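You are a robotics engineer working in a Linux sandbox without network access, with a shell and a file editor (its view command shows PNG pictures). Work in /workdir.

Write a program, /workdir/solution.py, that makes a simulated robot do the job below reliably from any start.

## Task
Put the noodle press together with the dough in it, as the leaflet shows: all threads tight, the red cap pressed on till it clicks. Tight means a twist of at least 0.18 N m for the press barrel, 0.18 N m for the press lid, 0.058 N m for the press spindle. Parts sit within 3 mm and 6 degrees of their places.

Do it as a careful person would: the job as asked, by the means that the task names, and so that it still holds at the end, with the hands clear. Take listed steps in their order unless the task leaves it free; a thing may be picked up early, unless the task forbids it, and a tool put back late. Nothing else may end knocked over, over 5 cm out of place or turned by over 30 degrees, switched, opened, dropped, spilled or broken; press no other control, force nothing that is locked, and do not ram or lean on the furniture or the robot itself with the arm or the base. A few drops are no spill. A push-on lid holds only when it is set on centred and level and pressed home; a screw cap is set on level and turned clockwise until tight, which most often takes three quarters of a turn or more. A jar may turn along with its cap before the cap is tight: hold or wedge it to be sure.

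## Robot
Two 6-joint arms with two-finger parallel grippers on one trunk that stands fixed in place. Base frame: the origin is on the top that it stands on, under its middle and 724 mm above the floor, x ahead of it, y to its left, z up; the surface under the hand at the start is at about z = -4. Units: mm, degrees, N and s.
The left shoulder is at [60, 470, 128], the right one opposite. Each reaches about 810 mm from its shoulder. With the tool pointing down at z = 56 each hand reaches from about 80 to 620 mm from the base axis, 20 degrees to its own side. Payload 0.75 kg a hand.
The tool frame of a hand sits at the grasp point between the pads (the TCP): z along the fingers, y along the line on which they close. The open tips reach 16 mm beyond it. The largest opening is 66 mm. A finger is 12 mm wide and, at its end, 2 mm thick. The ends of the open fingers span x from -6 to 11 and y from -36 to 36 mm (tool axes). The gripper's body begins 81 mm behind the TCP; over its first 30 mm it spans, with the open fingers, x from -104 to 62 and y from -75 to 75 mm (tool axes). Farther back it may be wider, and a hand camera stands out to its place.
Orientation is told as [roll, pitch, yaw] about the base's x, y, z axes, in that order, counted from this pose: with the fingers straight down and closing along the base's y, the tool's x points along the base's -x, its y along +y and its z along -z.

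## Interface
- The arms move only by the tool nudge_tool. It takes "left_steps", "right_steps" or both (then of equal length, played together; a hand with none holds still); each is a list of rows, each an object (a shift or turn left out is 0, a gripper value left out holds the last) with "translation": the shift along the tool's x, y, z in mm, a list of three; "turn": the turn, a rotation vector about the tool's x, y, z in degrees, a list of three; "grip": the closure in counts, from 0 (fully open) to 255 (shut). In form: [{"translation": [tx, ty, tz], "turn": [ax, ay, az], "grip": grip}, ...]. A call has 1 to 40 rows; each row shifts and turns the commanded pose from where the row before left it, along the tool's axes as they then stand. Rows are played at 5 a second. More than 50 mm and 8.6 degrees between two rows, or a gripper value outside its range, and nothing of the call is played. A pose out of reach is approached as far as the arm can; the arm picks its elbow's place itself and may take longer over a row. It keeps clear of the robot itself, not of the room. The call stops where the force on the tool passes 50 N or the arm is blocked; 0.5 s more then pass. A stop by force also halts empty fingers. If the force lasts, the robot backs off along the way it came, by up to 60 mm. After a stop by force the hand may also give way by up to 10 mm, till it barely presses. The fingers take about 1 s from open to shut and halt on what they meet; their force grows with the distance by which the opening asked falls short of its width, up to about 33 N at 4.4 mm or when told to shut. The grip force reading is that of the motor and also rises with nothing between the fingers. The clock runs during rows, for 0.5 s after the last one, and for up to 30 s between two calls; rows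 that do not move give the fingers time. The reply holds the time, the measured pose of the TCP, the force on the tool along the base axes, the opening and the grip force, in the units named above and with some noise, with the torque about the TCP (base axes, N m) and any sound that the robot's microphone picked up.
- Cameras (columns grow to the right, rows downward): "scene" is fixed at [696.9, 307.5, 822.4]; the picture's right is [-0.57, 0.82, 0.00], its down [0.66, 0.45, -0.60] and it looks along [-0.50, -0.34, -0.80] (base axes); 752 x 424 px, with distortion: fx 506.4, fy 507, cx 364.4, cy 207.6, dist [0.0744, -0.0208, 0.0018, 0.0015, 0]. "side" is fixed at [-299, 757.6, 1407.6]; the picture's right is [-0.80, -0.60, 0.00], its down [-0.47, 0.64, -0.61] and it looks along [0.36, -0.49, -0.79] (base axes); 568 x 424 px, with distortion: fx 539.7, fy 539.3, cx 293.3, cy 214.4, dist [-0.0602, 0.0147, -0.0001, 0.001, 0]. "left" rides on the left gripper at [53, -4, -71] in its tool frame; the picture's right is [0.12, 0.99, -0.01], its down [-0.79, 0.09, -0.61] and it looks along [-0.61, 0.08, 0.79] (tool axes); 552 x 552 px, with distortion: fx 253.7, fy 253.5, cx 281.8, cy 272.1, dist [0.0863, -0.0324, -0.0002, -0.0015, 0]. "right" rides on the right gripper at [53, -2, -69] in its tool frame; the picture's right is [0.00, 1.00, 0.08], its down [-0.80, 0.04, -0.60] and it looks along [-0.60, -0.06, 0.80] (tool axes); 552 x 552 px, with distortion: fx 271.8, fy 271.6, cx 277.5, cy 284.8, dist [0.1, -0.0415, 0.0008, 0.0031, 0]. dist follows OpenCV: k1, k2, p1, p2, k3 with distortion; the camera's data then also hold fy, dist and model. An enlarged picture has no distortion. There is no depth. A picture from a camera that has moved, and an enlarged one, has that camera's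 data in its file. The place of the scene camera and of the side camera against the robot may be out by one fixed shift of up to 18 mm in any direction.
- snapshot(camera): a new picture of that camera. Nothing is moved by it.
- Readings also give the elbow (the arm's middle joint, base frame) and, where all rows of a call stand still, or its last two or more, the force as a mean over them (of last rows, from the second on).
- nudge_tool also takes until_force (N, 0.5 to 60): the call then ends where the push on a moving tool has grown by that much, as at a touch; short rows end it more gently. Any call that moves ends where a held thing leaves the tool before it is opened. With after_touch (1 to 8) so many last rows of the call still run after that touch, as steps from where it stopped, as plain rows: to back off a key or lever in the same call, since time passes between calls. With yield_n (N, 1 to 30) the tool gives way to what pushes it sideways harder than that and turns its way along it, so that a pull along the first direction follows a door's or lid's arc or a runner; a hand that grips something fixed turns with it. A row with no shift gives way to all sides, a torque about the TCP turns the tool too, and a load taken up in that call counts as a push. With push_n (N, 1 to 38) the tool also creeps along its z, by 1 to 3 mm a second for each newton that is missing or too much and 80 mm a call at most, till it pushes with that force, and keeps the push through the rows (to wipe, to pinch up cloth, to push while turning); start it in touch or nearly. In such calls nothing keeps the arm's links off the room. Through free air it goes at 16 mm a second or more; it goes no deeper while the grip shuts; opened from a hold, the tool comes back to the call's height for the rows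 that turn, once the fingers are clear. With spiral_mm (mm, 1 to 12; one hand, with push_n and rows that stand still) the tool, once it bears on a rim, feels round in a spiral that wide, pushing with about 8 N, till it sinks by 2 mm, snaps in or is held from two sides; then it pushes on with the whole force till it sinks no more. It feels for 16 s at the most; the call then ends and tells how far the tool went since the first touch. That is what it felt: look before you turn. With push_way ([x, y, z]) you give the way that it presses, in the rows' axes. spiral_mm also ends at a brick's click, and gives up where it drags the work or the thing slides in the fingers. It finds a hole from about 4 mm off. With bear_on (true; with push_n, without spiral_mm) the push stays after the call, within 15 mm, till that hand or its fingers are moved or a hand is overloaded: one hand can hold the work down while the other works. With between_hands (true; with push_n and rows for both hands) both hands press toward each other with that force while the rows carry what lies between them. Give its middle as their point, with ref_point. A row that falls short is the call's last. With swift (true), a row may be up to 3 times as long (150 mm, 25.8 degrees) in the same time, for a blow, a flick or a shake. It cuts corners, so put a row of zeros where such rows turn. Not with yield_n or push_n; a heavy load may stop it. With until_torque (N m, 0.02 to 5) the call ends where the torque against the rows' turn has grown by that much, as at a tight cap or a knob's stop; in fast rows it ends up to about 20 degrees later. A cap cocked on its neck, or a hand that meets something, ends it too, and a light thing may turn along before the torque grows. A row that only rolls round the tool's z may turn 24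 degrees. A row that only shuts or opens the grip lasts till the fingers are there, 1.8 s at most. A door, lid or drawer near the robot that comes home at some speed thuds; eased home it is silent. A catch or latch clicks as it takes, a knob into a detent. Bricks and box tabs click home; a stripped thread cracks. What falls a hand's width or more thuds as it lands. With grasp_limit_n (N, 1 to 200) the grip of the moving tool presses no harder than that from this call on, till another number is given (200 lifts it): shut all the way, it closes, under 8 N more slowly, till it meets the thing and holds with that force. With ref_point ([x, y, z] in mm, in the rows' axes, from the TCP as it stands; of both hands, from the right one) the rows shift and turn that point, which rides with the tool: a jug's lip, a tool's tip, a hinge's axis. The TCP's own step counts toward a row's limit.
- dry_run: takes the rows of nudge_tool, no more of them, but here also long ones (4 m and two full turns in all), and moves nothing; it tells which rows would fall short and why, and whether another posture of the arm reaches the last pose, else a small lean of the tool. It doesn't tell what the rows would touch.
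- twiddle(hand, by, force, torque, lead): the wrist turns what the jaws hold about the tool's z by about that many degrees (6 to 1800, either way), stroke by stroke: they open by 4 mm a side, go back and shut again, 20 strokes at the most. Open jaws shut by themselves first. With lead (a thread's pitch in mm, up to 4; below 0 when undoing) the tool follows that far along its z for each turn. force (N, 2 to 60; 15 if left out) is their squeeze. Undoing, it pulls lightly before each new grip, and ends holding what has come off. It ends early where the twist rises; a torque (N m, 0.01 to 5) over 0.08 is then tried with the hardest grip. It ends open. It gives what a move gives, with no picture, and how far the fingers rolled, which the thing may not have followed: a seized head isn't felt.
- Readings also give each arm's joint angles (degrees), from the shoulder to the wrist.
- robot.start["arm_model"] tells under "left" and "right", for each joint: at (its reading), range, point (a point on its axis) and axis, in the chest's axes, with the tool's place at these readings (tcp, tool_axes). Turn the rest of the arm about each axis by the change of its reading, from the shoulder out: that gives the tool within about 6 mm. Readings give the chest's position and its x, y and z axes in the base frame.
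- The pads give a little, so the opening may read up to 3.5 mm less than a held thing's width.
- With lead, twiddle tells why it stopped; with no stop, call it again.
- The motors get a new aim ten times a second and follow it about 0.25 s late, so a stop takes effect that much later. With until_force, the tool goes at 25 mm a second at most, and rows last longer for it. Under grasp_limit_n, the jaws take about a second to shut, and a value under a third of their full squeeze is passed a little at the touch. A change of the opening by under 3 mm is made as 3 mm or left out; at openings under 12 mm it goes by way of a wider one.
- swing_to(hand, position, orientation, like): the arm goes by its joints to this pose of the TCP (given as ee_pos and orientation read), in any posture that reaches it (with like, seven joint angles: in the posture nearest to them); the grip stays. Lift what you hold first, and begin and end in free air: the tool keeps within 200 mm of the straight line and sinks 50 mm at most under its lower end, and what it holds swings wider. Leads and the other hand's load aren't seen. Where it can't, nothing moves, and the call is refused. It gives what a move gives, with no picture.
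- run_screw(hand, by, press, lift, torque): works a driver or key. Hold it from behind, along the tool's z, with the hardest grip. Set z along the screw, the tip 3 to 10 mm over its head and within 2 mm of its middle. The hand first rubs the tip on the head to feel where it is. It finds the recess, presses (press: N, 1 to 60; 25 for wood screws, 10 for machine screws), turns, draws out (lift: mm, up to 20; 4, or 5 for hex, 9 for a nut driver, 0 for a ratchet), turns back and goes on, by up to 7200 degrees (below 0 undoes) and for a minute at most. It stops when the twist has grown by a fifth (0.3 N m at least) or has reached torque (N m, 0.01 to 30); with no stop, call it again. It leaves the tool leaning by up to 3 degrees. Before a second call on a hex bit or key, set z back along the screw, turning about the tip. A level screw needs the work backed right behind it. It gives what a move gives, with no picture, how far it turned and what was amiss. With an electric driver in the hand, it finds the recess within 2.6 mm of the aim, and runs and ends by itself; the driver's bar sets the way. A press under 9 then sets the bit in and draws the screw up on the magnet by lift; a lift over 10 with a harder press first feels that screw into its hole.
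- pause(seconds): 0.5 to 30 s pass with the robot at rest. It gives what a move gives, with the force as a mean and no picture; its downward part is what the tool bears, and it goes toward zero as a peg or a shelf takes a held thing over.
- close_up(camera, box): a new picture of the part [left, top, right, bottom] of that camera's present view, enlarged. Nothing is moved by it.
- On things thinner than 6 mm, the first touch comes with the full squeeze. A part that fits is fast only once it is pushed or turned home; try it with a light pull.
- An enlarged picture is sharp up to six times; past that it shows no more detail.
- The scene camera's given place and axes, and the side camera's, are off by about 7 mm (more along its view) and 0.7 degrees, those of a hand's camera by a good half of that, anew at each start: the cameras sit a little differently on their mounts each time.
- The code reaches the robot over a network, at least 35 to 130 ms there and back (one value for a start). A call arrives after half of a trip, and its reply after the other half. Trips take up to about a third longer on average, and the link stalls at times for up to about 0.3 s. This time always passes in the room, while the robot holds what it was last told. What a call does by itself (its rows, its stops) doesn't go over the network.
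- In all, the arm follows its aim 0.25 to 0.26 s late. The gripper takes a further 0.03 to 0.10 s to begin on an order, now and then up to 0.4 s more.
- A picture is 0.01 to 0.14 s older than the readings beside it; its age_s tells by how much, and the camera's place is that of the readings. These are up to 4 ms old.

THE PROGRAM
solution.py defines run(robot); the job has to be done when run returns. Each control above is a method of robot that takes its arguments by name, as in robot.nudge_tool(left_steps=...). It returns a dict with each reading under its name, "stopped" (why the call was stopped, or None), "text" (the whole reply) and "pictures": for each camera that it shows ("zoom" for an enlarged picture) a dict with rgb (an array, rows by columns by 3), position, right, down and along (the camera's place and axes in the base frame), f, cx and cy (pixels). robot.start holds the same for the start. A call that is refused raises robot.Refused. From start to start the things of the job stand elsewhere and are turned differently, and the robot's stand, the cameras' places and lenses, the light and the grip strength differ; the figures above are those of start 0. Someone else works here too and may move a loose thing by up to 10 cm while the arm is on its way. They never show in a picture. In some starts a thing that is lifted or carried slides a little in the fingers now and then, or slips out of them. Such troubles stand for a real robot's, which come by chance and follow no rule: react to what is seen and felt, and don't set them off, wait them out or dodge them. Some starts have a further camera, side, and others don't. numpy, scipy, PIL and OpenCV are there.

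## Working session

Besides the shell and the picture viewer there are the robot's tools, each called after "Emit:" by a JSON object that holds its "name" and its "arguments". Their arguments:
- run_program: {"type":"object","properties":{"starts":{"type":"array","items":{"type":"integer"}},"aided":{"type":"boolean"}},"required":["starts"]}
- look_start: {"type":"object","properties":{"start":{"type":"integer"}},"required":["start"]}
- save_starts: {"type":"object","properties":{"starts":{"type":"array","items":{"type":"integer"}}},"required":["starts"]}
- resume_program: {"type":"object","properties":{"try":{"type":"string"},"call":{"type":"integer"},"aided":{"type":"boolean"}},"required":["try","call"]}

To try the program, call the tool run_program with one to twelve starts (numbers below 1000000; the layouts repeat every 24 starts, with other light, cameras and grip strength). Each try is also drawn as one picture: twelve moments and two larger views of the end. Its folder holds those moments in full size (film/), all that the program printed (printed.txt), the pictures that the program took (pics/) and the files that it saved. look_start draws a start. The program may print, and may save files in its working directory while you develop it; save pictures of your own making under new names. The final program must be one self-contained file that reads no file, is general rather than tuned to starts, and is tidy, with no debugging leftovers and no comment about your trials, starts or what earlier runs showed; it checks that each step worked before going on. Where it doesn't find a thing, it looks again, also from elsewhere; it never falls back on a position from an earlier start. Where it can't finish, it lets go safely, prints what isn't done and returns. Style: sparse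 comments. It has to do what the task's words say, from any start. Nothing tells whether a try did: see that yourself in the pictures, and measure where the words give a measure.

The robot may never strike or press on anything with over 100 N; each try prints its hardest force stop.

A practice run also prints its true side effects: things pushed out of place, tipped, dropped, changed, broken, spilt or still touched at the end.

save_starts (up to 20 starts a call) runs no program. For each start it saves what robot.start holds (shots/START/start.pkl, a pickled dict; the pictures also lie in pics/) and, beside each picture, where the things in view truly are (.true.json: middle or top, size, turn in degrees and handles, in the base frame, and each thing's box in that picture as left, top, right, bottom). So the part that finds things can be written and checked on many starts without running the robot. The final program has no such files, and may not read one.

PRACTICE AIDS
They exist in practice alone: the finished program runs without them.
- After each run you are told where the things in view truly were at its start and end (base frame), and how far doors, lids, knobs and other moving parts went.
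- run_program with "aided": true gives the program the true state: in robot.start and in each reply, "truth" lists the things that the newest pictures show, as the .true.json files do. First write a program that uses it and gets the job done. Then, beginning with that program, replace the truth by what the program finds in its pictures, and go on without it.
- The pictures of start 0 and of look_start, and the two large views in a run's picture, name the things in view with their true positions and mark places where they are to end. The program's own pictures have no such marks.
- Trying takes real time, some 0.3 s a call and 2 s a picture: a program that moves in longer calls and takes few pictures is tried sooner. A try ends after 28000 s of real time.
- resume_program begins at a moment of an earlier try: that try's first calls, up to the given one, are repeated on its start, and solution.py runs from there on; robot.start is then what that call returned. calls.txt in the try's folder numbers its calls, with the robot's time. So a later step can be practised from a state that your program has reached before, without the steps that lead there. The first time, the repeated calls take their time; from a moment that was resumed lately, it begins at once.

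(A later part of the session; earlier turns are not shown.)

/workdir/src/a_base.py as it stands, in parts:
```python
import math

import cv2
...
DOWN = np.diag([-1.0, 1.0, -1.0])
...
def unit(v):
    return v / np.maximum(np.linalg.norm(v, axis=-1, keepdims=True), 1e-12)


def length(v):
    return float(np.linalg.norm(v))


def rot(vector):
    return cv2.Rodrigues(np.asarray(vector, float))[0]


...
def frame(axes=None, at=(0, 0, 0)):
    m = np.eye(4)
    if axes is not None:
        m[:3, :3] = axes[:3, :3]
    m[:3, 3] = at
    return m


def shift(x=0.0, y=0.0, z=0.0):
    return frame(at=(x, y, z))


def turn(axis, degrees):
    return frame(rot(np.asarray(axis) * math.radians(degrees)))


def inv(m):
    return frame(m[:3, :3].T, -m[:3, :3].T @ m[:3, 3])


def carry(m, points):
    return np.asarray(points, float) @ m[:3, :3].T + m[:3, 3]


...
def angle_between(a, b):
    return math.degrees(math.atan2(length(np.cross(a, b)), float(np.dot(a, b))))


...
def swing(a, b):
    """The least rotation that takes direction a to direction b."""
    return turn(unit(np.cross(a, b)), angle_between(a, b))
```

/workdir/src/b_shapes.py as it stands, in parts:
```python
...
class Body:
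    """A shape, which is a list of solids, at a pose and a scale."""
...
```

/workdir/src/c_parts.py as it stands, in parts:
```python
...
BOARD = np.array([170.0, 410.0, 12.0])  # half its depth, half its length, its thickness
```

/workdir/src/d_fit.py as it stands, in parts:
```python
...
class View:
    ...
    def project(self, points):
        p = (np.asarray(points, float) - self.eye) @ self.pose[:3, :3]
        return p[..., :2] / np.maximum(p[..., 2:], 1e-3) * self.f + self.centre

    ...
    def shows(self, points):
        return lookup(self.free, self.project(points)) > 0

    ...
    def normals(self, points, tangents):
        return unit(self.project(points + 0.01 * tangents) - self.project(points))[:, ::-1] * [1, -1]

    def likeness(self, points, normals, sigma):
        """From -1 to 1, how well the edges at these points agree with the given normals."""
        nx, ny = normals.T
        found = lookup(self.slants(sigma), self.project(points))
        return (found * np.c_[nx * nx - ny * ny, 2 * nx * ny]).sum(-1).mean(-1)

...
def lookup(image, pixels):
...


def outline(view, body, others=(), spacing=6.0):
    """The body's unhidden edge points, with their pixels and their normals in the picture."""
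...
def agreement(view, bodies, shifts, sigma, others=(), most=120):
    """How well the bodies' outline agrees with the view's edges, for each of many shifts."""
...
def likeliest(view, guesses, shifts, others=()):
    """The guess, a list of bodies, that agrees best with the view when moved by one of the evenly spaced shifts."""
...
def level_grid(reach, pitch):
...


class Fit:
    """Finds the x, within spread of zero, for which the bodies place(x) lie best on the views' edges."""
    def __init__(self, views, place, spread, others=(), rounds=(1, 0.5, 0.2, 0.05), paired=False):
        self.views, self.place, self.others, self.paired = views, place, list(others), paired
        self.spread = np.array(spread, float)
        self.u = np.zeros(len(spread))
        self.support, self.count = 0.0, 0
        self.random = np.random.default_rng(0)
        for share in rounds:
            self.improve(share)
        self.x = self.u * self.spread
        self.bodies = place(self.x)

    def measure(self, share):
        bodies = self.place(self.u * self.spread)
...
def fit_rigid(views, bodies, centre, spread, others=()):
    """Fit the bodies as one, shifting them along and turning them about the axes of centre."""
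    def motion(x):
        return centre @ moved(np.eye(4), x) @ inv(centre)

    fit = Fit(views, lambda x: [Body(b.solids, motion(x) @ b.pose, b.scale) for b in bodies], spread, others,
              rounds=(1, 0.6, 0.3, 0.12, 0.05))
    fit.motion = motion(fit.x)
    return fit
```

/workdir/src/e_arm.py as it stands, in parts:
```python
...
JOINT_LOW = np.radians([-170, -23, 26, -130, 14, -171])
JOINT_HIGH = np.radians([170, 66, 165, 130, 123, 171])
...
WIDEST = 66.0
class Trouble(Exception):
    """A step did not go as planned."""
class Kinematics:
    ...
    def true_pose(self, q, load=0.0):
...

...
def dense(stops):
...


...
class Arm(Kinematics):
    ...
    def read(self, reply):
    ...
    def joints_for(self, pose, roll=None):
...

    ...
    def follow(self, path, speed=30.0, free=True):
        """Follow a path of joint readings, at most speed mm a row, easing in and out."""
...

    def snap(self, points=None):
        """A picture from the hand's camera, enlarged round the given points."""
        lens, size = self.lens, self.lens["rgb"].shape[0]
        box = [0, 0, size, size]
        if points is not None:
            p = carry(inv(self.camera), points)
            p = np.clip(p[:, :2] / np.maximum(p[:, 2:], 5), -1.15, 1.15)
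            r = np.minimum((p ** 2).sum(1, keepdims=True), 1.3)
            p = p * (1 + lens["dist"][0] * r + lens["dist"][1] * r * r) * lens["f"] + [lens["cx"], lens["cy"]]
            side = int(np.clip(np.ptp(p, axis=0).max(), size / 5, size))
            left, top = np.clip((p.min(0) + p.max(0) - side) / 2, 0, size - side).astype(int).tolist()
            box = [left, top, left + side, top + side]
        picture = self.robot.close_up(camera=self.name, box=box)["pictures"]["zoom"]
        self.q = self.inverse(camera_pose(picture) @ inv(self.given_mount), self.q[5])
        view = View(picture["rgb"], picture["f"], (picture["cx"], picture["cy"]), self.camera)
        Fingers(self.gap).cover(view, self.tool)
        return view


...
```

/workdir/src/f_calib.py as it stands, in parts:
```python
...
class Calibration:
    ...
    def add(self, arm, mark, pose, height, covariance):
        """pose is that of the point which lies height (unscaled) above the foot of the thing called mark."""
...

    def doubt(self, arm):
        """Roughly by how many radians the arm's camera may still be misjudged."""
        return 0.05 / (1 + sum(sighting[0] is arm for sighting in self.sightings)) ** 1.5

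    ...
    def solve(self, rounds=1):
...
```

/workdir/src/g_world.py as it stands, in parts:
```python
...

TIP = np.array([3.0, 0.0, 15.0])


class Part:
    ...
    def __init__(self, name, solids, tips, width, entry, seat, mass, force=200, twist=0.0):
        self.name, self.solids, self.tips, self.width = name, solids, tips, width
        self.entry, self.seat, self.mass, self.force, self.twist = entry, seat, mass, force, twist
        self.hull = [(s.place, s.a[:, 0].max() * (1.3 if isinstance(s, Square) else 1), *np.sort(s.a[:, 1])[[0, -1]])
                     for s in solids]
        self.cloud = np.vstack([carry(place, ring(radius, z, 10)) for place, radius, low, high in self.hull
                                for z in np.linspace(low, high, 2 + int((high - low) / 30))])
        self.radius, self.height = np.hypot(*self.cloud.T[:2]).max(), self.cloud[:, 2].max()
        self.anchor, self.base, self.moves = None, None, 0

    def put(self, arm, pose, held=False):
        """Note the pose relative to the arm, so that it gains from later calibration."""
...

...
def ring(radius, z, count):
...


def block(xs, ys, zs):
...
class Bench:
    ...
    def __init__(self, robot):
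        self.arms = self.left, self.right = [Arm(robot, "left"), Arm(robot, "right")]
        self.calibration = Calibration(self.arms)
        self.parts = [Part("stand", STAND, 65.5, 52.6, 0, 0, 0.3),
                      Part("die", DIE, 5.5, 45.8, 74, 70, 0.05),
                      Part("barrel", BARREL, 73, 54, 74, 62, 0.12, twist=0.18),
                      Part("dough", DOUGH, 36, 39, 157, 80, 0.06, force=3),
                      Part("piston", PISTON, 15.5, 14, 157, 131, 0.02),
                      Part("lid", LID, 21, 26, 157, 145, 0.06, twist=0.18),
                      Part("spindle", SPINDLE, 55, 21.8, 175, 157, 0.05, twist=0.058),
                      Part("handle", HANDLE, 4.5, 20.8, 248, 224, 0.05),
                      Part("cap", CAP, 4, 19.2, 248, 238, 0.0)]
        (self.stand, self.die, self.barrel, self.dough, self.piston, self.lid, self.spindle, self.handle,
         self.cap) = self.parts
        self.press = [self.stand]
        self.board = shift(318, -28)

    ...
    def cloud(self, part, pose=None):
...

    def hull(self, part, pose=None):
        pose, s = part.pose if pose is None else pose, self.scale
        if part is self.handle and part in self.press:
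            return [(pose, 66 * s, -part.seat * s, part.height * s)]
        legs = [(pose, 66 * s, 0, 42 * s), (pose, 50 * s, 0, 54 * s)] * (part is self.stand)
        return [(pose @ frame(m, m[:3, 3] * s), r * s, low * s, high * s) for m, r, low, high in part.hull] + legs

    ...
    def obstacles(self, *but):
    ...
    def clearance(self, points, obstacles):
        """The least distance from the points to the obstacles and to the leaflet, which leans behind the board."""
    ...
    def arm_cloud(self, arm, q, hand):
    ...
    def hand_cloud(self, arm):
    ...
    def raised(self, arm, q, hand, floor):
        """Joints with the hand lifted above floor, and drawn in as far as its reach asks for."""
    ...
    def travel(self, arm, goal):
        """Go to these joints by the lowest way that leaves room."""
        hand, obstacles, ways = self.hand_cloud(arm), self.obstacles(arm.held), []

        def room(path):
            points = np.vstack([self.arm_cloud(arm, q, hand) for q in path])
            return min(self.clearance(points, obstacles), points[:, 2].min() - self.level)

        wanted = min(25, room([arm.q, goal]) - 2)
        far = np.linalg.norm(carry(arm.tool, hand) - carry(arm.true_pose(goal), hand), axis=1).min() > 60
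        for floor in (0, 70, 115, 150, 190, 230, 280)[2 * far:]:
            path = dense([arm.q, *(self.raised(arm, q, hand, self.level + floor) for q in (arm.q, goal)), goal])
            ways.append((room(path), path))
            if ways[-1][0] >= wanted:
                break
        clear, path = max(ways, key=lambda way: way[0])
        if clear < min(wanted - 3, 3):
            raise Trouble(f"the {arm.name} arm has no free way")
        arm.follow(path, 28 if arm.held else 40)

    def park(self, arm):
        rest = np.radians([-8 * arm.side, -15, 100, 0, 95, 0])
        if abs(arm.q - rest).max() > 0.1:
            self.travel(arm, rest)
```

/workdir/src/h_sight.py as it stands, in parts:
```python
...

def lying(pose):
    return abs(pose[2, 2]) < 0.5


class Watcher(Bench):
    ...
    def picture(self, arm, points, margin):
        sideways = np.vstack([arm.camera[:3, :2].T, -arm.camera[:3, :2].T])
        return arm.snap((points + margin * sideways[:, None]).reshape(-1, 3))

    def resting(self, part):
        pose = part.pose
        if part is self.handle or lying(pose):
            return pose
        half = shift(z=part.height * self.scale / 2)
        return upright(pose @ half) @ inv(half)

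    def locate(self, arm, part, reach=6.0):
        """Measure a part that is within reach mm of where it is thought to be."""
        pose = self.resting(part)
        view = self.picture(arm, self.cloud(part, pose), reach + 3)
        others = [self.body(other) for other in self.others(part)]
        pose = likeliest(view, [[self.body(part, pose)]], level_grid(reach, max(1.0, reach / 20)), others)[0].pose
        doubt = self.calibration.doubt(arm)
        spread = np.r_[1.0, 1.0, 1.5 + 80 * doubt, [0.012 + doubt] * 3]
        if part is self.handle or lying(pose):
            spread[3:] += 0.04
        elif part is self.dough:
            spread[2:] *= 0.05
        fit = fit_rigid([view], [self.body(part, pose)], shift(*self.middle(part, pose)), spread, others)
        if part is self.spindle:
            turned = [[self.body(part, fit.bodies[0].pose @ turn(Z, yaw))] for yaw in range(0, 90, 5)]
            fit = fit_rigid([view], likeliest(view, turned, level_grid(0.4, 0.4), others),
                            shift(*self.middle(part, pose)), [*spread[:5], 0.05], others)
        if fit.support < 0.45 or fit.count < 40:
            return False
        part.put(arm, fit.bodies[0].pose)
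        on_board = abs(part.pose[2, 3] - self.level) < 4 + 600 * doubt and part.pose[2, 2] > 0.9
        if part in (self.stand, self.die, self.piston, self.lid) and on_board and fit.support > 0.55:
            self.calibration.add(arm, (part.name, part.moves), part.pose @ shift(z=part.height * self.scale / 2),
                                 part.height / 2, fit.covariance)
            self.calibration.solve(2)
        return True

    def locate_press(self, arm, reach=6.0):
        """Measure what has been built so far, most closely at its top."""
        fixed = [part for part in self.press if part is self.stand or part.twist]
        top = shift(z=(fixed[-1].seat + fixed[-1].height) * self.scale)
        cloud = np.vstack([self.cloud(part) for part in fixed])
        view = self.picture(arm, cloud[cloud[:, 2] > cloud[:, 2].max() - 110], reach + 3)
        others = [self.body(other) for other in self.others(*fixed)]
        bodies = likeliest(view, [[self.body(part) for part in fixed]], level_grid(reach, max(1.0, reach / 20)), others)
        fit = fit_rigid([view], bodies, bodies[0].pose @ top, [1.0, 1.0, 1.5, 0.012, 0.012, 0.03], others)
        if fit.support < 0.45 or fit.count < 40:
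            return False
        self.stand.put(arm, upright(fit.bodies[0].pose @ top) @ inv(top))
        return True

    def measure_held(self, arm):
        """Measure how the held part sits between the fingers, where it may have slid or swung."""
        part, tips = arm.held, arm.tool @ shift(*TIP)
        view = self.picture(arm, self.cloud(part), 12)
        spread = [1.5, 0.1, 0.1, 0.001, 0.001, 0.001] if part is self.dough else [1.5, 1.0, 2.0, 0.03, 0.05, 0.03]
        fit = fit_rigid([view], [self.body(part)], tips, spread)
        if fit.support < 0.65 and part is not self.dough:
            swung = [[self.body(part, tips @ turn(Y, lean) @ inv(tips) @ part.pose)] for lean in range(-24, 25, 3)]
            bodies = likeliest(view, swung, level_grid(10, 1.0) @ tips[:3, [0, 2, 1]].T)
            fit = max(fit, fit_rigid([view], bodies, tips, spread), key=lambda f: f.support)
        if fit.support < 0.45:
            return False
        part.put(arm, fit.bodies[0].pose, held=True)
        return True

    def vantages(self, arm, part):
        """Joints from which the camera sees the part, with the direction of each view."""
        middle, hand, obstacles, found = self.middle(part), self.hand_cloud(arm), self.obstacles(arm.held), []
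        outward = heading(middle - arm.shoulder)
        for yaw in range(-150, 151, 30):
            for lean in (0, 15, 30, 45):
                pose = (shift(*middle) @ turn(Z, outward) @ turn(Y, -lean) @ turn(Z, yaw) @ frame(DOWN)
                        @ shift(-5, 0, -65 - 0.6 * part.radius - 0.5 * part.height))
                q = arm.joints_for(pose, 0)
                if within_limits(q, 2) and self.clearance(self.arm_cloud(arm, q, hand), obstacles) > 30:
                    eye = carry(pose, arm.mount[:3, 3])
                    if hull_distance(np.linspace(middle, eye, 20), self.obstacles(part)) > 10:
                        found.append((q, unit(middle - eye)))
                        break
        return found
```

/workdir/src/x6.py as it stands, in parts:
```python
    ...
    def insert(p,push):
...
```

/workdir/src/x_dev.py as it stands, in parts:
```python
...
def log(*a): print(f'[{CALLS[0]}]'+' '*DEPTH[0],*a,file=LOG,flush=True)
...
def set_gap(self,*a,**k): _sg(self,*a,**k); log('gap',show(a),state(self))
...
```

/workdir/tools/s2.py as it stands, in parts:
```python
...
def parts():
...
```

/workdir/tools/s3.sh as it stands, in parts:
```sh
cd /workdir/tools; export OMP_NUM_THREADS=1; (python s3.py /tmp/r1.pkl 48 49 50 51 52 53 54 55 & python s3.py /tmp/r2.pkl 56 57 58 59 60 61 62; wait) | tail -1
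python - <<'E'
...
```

```bash
cd /workdir && cat > src/i_seek.py <<'E'


# ---------------------------------------------------------------- searching

# In the order of the search: a part's redness, blueness and brightness against the wood (as logarithms),
# the least mark for a find, and the tilts at which it can rest, the likeliest first.
LOOKS = {"cap": ((0.61, 0.03, -0.7), 0.35, (0, 90, 180)),
         "die": ((0.03, -0.43, 0.0), 0.5, (0, 90)),
         "stand": ((-0.13, 0.25, -0.05), 0.4, (0,)),
         "piston": ((-0.15, 0.3, 0.35), 0.5, (0, 139, 180)),
         "lid": ((-0.08, 0.08, -0.11), 0.46, (0, 143, 180)),
         "barrel": ((-0.12, 0.25, 0.02), 0.45, (93, 0, 180)),
         "dough": ((-0.09, 0.07, 0.22), 0.58, (0, 90)),
         "handle": ((-0.09, 0.2, -0.61), 0.42, (0,)),
         "spindle": ((-0.08, 0.17, -0.28), 0.35, (0, 85))}
# Where the left hand looks from (x, y, z, outward lean, yaw); the right one mirrors it.
LOOKOUTS = [(243, 200, 310, 0, 0), (450, 220, 300, 14, 180), (330, 200, 310, 0, -70), (300, 330, 310, 0, 70),
            (170, 230, 290, -20, 0)]


def skin(solids, count=48):
    """Points spread evenly over the solids' faces."""
    faces = [(solid, i) for solid in solids for i in range(len(solid.a))]
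    area = np.cumsum([0] + [length(solid.d[i]) * (solid.a[i, 0] + solid.d[i, 0] / 2) for solid, i in faces])
    points = []
    for k, u in enumerate(np.interp((np.arange(count) + 0.5) / count * area[-1], area, range(len(area)))):
        solid, i = faces[int(u)]
        r, z = solid.a[i] + u % 1 * solid.d[i]
        points.append(carry(solid.place @ turn(Z, 137.5 * k), [r, 0, z]))
    return np.array(points)


class Seeker(Watcher):
    """Searches the board and the table round it for the parts."""

    def look_out(self, arm, x, y, z, lean, yaw):
        pose = shift(x, y * arm.side, z) @ turn(Y, -lean) @ turn(Z, yaw * arm.side) @ frame(DOWN)
        goal = np.clip(arm.joints_for(pose, 0), JOINT_LOW, JOINT_HIGH)
        if arm.held or self.clearance(self.arm_cloud(arm, goal, self.hand_cloud(arm)), self.obstacles()) < 20:
            return []
        self.travel(arm, goal)
        if arm.gap < WIDEST - 4:
            arm.set_gap(WIDEST)
        return [(arm, arm.q, arm.snap(left, 0, 0.62)) for left in (0, 0.38)]

    def find_board(self, views):
        corners = np.array([[1, 1, 0], [-1, 1, 0], [-1, -1, 0], [1, -1, 0], [1, 1, 0]]) * BOARD * self.scale
        rim = np.vstack([np.linspace(a, b, 25) for a, b in zip(corners, corners[1:])]) + Z * self.level
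        ways = np.repeat(unit(np.diff(corners, axis=0)), 25, axis=0)
        for reach, sigma in ((120, 5), (24, 2)):
            shifts, found = level_grid(reach, reach / 14), []
            for yaw in np.linspace(-0.1, 0.1, 13) * reach:
                pose = self.board @ turn(Z, yaw)
                points, tangents = carry(pose, rim), ways @ pose[:3, :3].T
                marks = sum(v.likeness(points + shifts[:, None], v.normals(points, tangents), sigma) for v in views)
                found.append((marks.max(), shift(*shifts[np.argmax(marks)]) @ pose))
            self.board = best_of(found)[1]

    def rests(self, part, tilts):
        """Poses in which the part rests with its middle over the origin."""
        poses = []
        for tilt in tilts:
            for yaw in range(0, 360 if tilt % 180 else 180 if part is self.handle else 1, 12):
                pose = turn(Z, yaw) @ turn(Y, tilt) @ shift(z=-part.height * self.scale / 2)
                poses.append(shift(z=5 * (part is self.handle) - self.cloud(part, pose)[:, 2].min()) @ pose)
        return poses

    def tints(self, view):
        """The view's colours against the wood, with the parts already found left out."""
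        red, green, blue = np.moveaxis(np.log(view.rgb.astype(np.float32) + 10), 2, 0)
        tints, free = np.dstack([red - green, blue - green, green]), view.free.copy()
        for part in self.others():
            if not part.lost:
                cv2.fillConvexPoly(free, cv2.convexHull(np.int32(view.project(self.cloud(part)).clip(-9e3, 9e3))), 0)
        wood = carry(self.board, block(np.linspace(-130, 130, 30), np.linspace(-350, 350, 60), [self.level]))
        wood = lookup(tints, view.project(wood[view.shows(wood)]))
        return (tints - np.median(wood, axis=0)) * free[..., None] if len(wood) > 50 else 0 * tints

    def finds(self, view, part, rests):
        """Marks and poses for the places where the view has the part's colour and something of its outline."""
        tints, usual, points = self.tints(view), np.array(LOOKS[part.name][0]), skin(part.solids) * self.scale

        def oddness(places):
            tint = lookup(tints, view.project(places)).mean(-2)
            return np.linalg.norm((tint - usual) / ([0.025, 0.04, 0.11] + abs(usual) * [0.1, 0.2, 0.05]), axis=-1)

        def mark(body):
            hidden = 1 - view.shows(self.cloud(part, body.pose)).mean()
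            return agreement(view, [body], np.zeros((1, 3)), 1.0)[0] - 0.08 * oddness(carry(body.pose, points)) - hidden

        spots = self.grounded(carry(self.board, block(np.arange(-320, 185, 5), np.arange(-560, 560, 5), [0])))
        spots = spots[view.shows(spots) & (np.linalg.norm((spots - view.eye)[:, :2], axis=1) < 420)]
        striking = cv2.dilate(np.linalg.norm(tints * [3, 3, 1], axis=2), np.ones((5, 5))) > 0.25
        spots = spots[lookup(striking, view.project(spots + Z * 10)) | (len(rests) == 1)]
        odd, rough = np.array([oddness(spots[:, None] + carry(pose, points[::2])) for pose in rests]), []
        while len(rough) < 25 and odd.size and odd.min() < 6:
            best = np.argmin(odd.min(0))
            guesses = [[self.body(part, shift(*spots[best]) @ rests[k])] for k in np.argsort(odd[:, best])[:2]]
            rough += likeliest(view, guesses, level_grid(14, 2))
            odd[:, np.linalg.norm(spots - spots[best], axis=1) < 18] = math.inf
        for body in sorted(rough, key=mark)[-3:]:
            spot = shift(*self.grounded(self.middle(part, body.pose)))
            fit = self.match(view, part, [spot @ pose for pose in rests], level_grid(12, 2), [2, 2, 5, 0.03, 0.03, 0.06])
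            yield (fit.support + mark(fit.bodies[0])) / 2, fit.bodies[0].pose

    def find(self, part, shots):
        _, least, tilts = LOOKS[part.name]
        found = [(0.0,)]
        for tilt in tilts:
            if part.fallen or best_of(found)[0] < least + 0.08:
                found += [(*find, arm, q) for arm, q, view in shots
                          for find in self.finds(view, part, self.rests(part, [tilt]))]
        if best_of(found)[0] > least:
            _, pose, arm, q = best_of(found)
            part.anchor, part.lost, part.moves = (arm, q, 0.0, inv(arm.true_pose(q)) @ pose), False, part.moves + 1

    def survey(self, with_board=False):
        """Find all loose parts anew, looking from more places for as long as one is missing."""
        loose = [getattr(self, name) for name in LOOKS]
        loose = [part for part in loose if not self.on_press(part) and part not in (self.left.held, self.right.held)]
        for part in loose:
            part.lost = True
        for places in (LOOKOUTS[:2], LOOKOUTS[2:3], LOOKOUTS[3:]):
            if any(part.lost for part in loose):
                shots = [shot for arm in self.arms for place in places for shot in self.look_out(arm, *place)]
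                if with_board and places == LOOKOUTS[:2]:
                    self.find_board([view for *_, view in shots])
                for part in loose:
                    if part.lost:
                        self.find(part, shots)

    def orbit(self, arm):
        """Look at the nearest parts from several sides, which tells the arm's errors."""
        marks = sorted((part for part in self.marks if not part.lost),
                       key=lambda part: apart(part.pose[:3, 3], arm.shoulder) - 300 * (part is self.stand))
        self.park(self.arms[arm is self.left])
        for part in marks[:3]:
            found = self.vantages(arm, part)
            if found and self.calibration.count(arm) < 6:
                for k in np.linspace(0, len(found) - 1, 6 if self.calibration.count(arm) < 3 else 4)[1:-1]:
                    self.travel(arm, found[round(k)])
                    self.locate(arm, part, 45)
        self.park(arm)
E
python - <<'E'
def sub(f,a,b,n=1):
    s=open(f).read(); assert a in s,(f,a); open(f,'w').write(s.replace(a,b) if n==0 else s.replace(a,b,n))
open('/workdir/tools/ed.py','w').write('''def sub(f,a,b,n=1):
    f='/workdir/src/'+f+'.py'; s=open(f).read(); assert a in s,(f,a); open(f,'w').write(s.replace(a,b) if n==0 else s.replace(a,b,n))
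def between(f,a,b,new):
    f='/workdir/src/'+f+'.py'; s=open(f).read(); i=s.index(a); j=s.index(b,i+1) if b else len(s); open(f,'w').write(s[:i]+new+s[j:])
''')
import sys; sys.path.insert(0,'/workdir/tools')
from ed import *
sub('a_base','''def rot(vector):''','''def apart(a, b):
    """The distance between points as seen from above."""
    return np.linalg.norm((np.asarray(a) - b)[..., :2], axis=-1)


def best_of(marked):
    return max(marked, key=lambda entry: entry[0])


def rot(vector):''')
between('e_arm','    def snap(self','        picture = self.robot','''    def snap_round(self, points):
        lens, p = self.lens, carry(inv(self.camera), points)
        p = np.clip(p[:, :2] / np.maximum(p[:, 2:], 5), -1.15, 1.15)
        r = np.minimum((p ** 2).sum(1, keepdims=True), 1.3)
        p = p * (1 + lens["dist"][0] * r + lens["dist"][1] * r * r) * lens["f"] + [lens["cx"], lens["cy"]]
        p /= len(lens["rgb"])
        side = np.clip(np.ptp(p, axis=0).max(), 0.2, 1)
        return self.snap(*np.clip((p.min(0) + p.max(0) - side) / 2, 0, 1 - side), side)

    def snap(self, left, top, side):
        """An enlarged picture of a square, given in shares of the hand camera's view."""
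        left, top, side = (int(share * len(self.lens["rgb"])) for share in (left, top, side))
        box = [left, top, left + side, top + side]
''')
sub('f_calib','arm.snap(','arm.snap_round(')
sub('f_calib','''    def doubt(self''','''    def count(self, arm):
        return sum(sighting[0] is arm for sighting in self.sightings)

    def doubt(self''')
sub('f_calib','(1 + sum(sighting[0] is arm for sighting in self.sightings))','(1 + self.count(arm))')
sub('g_world','''        self.anchor, self.base, self.moves = None, None, 0
''','''        self.anchor, self.base, self.moves = None, None, 0
        self.lost, self.fallen = True, False
''')
sub('g_world','''        self.press = [self.stand]
''','''        self.marks = [self.stand, self.die, self.piston, self.lid]
        self.press = [self.stand]
''')
sub('g_world','''    def hull(self''','''    def inset(self, points):
        """How far the points lie inside the board's edge."""
        return (BOARD[:2] * self.scale - abs(carry(inv(self.board), points)[..., :2])).min(-1)

    def grounded(self, points):
        """The points of the board, or of the table beside it, that lie under these."""
        return points * [1, 1, 0] + Z * (self.level - BOARD[2] * (self.inset(points) < 0))[..., None]

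    def on_press(self, part):
        if part.lost or part is self.stand:
            return part is self.stand and len(self.press) > 1
        return apart(self.middle(part), self.stand.pose[:3, 3]) < 40 and self.middle(part)[2] > self.level + 55

    def hull(self''')
between('g_world','        far = np.linalg.norm(carry(arm.tool','','''        far = np.linalg.norm(carry(arm.tool, hand) - carry(arm.true_pose(goal), hand), axis=1).min() > 60
        floors = (0, 70, 115, 150, 190, 230, 280)[2 * far:]
        drawn_in = np.r_[(arm.q[0] + goal[0]) / 2, REST[1:5], goal[5]]
        for via, floor in itertools.product(([], [drawn_in]), floors):
            path = dense([arm.q, *(self.raised(arm, q, hand, self.level + floor) for q in (arm.q, *via, goal)), goal])
            ways.append((room(path), path))
            if ways[-1][0] >= wanted:
                break
        clear, path = best_of(ways)
        if clear < min(wanted - 3, 3):
            raise Trouble(f"the {arm.name} arm has no free way")
        arm.follow(path, 28 if arm.held else 40)

    def park(self, arm):
        rest = REST * [arm.side, 1, 1, 1, 1, 1]
        if abs(arm.q - rest).max() > 0.1:
            self.travel(arm, rest)
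''')
sub('g_world','''TIP = np.array([3.0, 0.0, 15.0])
''','''TIP = np.array([3.0, 0.0, 15.0])
REST = np.radians([-8, -15, 100, 0, 95, 0])
''')
sub('a_base','import math\n','import itertools\nimport math\n')
sub('h_sight','arm.snap(','arm.snap_round(')
between('h_sight','    def resting(','    def locate_press','''    def turned(self, part, pose, rotation):
        """The pose after a rotation, given in the base's axes, about the part's middle."""
        middle = shift(*self.middle(part, pose))
        return middle @ rotation @ inv(middle) @ pose

    def resting(self, part):
        pose = part.pose
        return self.turned(part, pose, swing(pose[:3, 2], Z)) if tilt_of(pose) < 5 + 200 * self.doubt else pose

    @property
    def doubt(self):
        return max(self.calibration.doubt(arm) for arm in self.arms)

    def match(self, view, part, poses, shifts, spread, others=()):
        """The best fit from these guesses; a part that lies is tried both ways round."""
        def fitted(guesses):
            bodies = likeliest(view, [[self.body(part, pose)] for pose in guesses], shifts, others)
            return fit_rigid([view], bodies, shift(*self.middle(part, bodies[0].pose)), spread, others)

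        fit = fitted(poses)
        return better(fit, fitted([self.turned(part, fit.pose, turn(Z, 180))])) if lying(fit.pose) else fit

    def locate(self, arm, part, reach=6.0):
        """Measure a part that is within reach mm of where it is thought to be."""
        pose, doubt = self.resting(part), self.calibration.doubt(arm)
        view = self.picture(arm, self.cloud(part, pose), reach + 3)
        others = [self.body(other) for other in self.others(part) if not other.lost]
        spread = np.r_[1.0, 1.0, 1.5 + 80 * doubt, [0.012 + doubt] * 3]
        if part is self.handle or tilt_of(pose) > 1:
            spread[2:] += [1.5, 0.04, 0.04, 0.04]
        elif part in (self.dough, self.cap):
            spread[2:] *= 0.05
        fit = self.match(view, part, [pose], level_grid(reach, max(1.0, reach / 20)), spread, others)
        if part is self.handle or (fit.support < 0.58 and part not in (self.dough, self.spindle)):
            tilted = [self.turned(part, fit.pose, turn(axis, lean)) for axis in ring(1, 0, 12) for lean in (8, 16, 26)]
            fit = better(fit, self.match(view, part, tilted, level_grid(6, 1.0), spread * 2, others))
        if part is self.spindle:
            spun_round = [fit.pose @ turn(Z, yaw) for yaw in range(0, 90, 5)]
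            fit = self.match(view, part, spun_round, level_grid(0.4, 0.4), [*spread[:5], 0.05], others)
        if fit.support < 0.45 or fit.count < 40:
            return False
        part.moves += int(apart(fit.pose[:3, 3], pose[:3, 3]) > 5 + 1500 * self.doubt)
        part.put(arm, fit.pose)
        sunk = self.level - part.pose[2, 3]
        if abs(sunk) < 5 + 600 * doubt and tilt_of(part.pose) < 4 + 400 * doubt:
            if part not in self.marks:
                ray = self.middle(part) - view.eye
                part.put(arm, shift(*ray * sunk / ray[2]) @ part.pose)
            elif fit.support > 0.55:
                self.calibration.add(arm, (part.name, part.moves), frame(part.pose, self.middle(part)),
                                     part.height / 2, fit.covariance)
                self.calibration.solve(2)
        return True

''')
sub('h_sight','''def lying(pose):
    return abs(pose[2, 2]) < 0.5
''','''def tilt_of(pose):
    return angle_between(pose[:3, 2], Z)


def lying(pose):
    return abs(pose[2, 2]) < 0.5


def better(*fits):
    return max(fits, key=lambda fit: fit.support)
''')
sub('h_sight','fit = max(fit, fit_rigid([view], bodies, tips, spread), key=lambda f: f.support)','fit = better(fit, fit_rigid([view], bodies, tips, spread))')
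sub('h_sight','fit.bodies[0].pose','fit.pose',0); sub('i_seek','fit.bodies[0].pose','fit.pose',0)
sub('h_sight','found.append((q, unit(middle - eye)))','found.append(q)')
sub('h_sight','sees the part, with the direction of each view.','sees the part, in order round it.')
sub('d_fit','''        self.bodies = place(self.x)
''','''        self.bodies = place(self.x)
        self.pose = self.bodies[0].pose
''')
between('d_fit','    fit = Fit(views, lambda x: [Body(b.solids, motion','','''    return Fit(views, lambda x: [Body(b.solids, motion(x) @ b.pose, b.scale) for b in bodies], spread, others,
               rounds=(1, 0.6, 0.3, 0.12, 0.05))
''')
E
grep -n "off\|bear\|twist q5\|##" runs/021_start9/log.txt | cut -c1-190 | head -70
```

```text
3:[368] offer -160.00 0.60
25:[377]  -> offer -160.00
28:[378] off (0.67,10.71)
30:[380] twist q5 159.3 lag 1.28 z 237.7 [2.2, 3.5, 4.7] 0.15 645.4 46
34:[383]   twist q5 -159.9 lag -0.13 z 237.1 [-1.3, -3.0, -3.3] -0.07 651.1 53
44:[389]  twist q5 159.1 lag 0.89 z 234.7 [0.4, -1.1, -0.2] 0.1 665.1 80
47:[392]   twist q5 -159.7 lag -0.31 z 233.4 [3.6, 4.8, 1.6] -0.09 670.7 86
59:[400]  twist q5 159.3 lag 0.69 z 231.7 [4.5, 5.0, 6.7] 0.12 687.0 115
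62:[403]   twist q5 -159.8 lag -0.20 z 231.2 [0.3, -0.4, -1.6] -0.08 692.7 121
69:[407]  twist q5 159.1 lag 0.88 z 228.7 [-1.2, -1.5, -0.3] 0.08 703.1 145
72:[410]   twist q5 -159.8 lag -0.19 z 228.2 [0.3, 2.3, 0.4] -0.08 708.8 150
85:[416]  ## nudge_tool stopped in row 22 (right hand): the torque grew by the amount asked; the commanded pose is now the measured one
86:[416]  twist q5 137.6 lag 0.00 z 227.0 [3.6, 6.2, 6.2] -0.12 719.9 171
91:[419]   twist q5 120.2 lag -0.22 z 226.7 [-1.1, -1.1, -1.7] -0.06 723.0 175
97:[423]  twist q5 120.9 lag 1.08 z 226.6 [-2.8, -4.1, 2.8] 0.17 726.9 183
98:[424]  twist q5 123.2 lag 0.78 z 226.6 [-2.6, -4.0, 3.8] 0.15 727.7 184
99:[425]  twist q5 124.6 lag 1.38 z 226.6 [-1.2, -1.9, 2.7] 0.36 728.5 186
110:[430] off (0.75,-4.28)
129:[439] offer 0 0.50
150:[448]  -> offer -1.39
154:[449] off (0.23,-0.15)
167:[455] off (0.13,-0.15)
186:[464] offer 88.61 0.50
221:[479]  -> offer 88.61
224:[480] off (0.54,11.01)
227:[482] bear4 q5 87.3 lag 0.25 z 270.8 [-4.7, -4.3, -2.4] -0.06 801.2 284
228:[482] off (1.01,10.49)
232:[484] bear8 q5 87.3 lag 0.25 z 266.5 [1.7, 2.4, 4.0] -0.04 802.3 287
233:[484] off (1.24,6.19)
236:[486] bear12 q5 87.3 lag 0.26 z 265.2 [2.3, 2.3, 9.2] -0.02 803.6 291
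237:[486] off (1.29,4.90)
240:[488] bear16 q5 87.3 lag 0.26 z 264.6 [-3.9, -4.9, 7.2] -0.03 805.2 295
241:[488] off (1.69,4.33)
245:[490] ## nudge_tool heard: snap
246:[490] bear20 q5 87.3 lag 0.28 z 263.8 [-2.1, -1.9, 12.2] -0.09 806.9 299
247:[490] off (1.34,3.53)
250:[492] bear25 q5 87.3 lag 0.28 z 263.6 [-0.4, -1.3, 17.0] -0.06 808.9 304
251:[492] off (1.34,3.37)
254:[494] bear30 q5 87.3 lag 0.28 z 263.6 [-2.0, -3.9, 18.2] -0.01 811.0 310
255:[494] off (1.37,3.29)
258:[496] bear35 q5 87.5 lag 0.08 z 263.5 [0.4, 1.3, 25.5] 0.05 813.3 317
259:[496] off (1.46,3.27)
274:[503] off (1.50,5.33)
```

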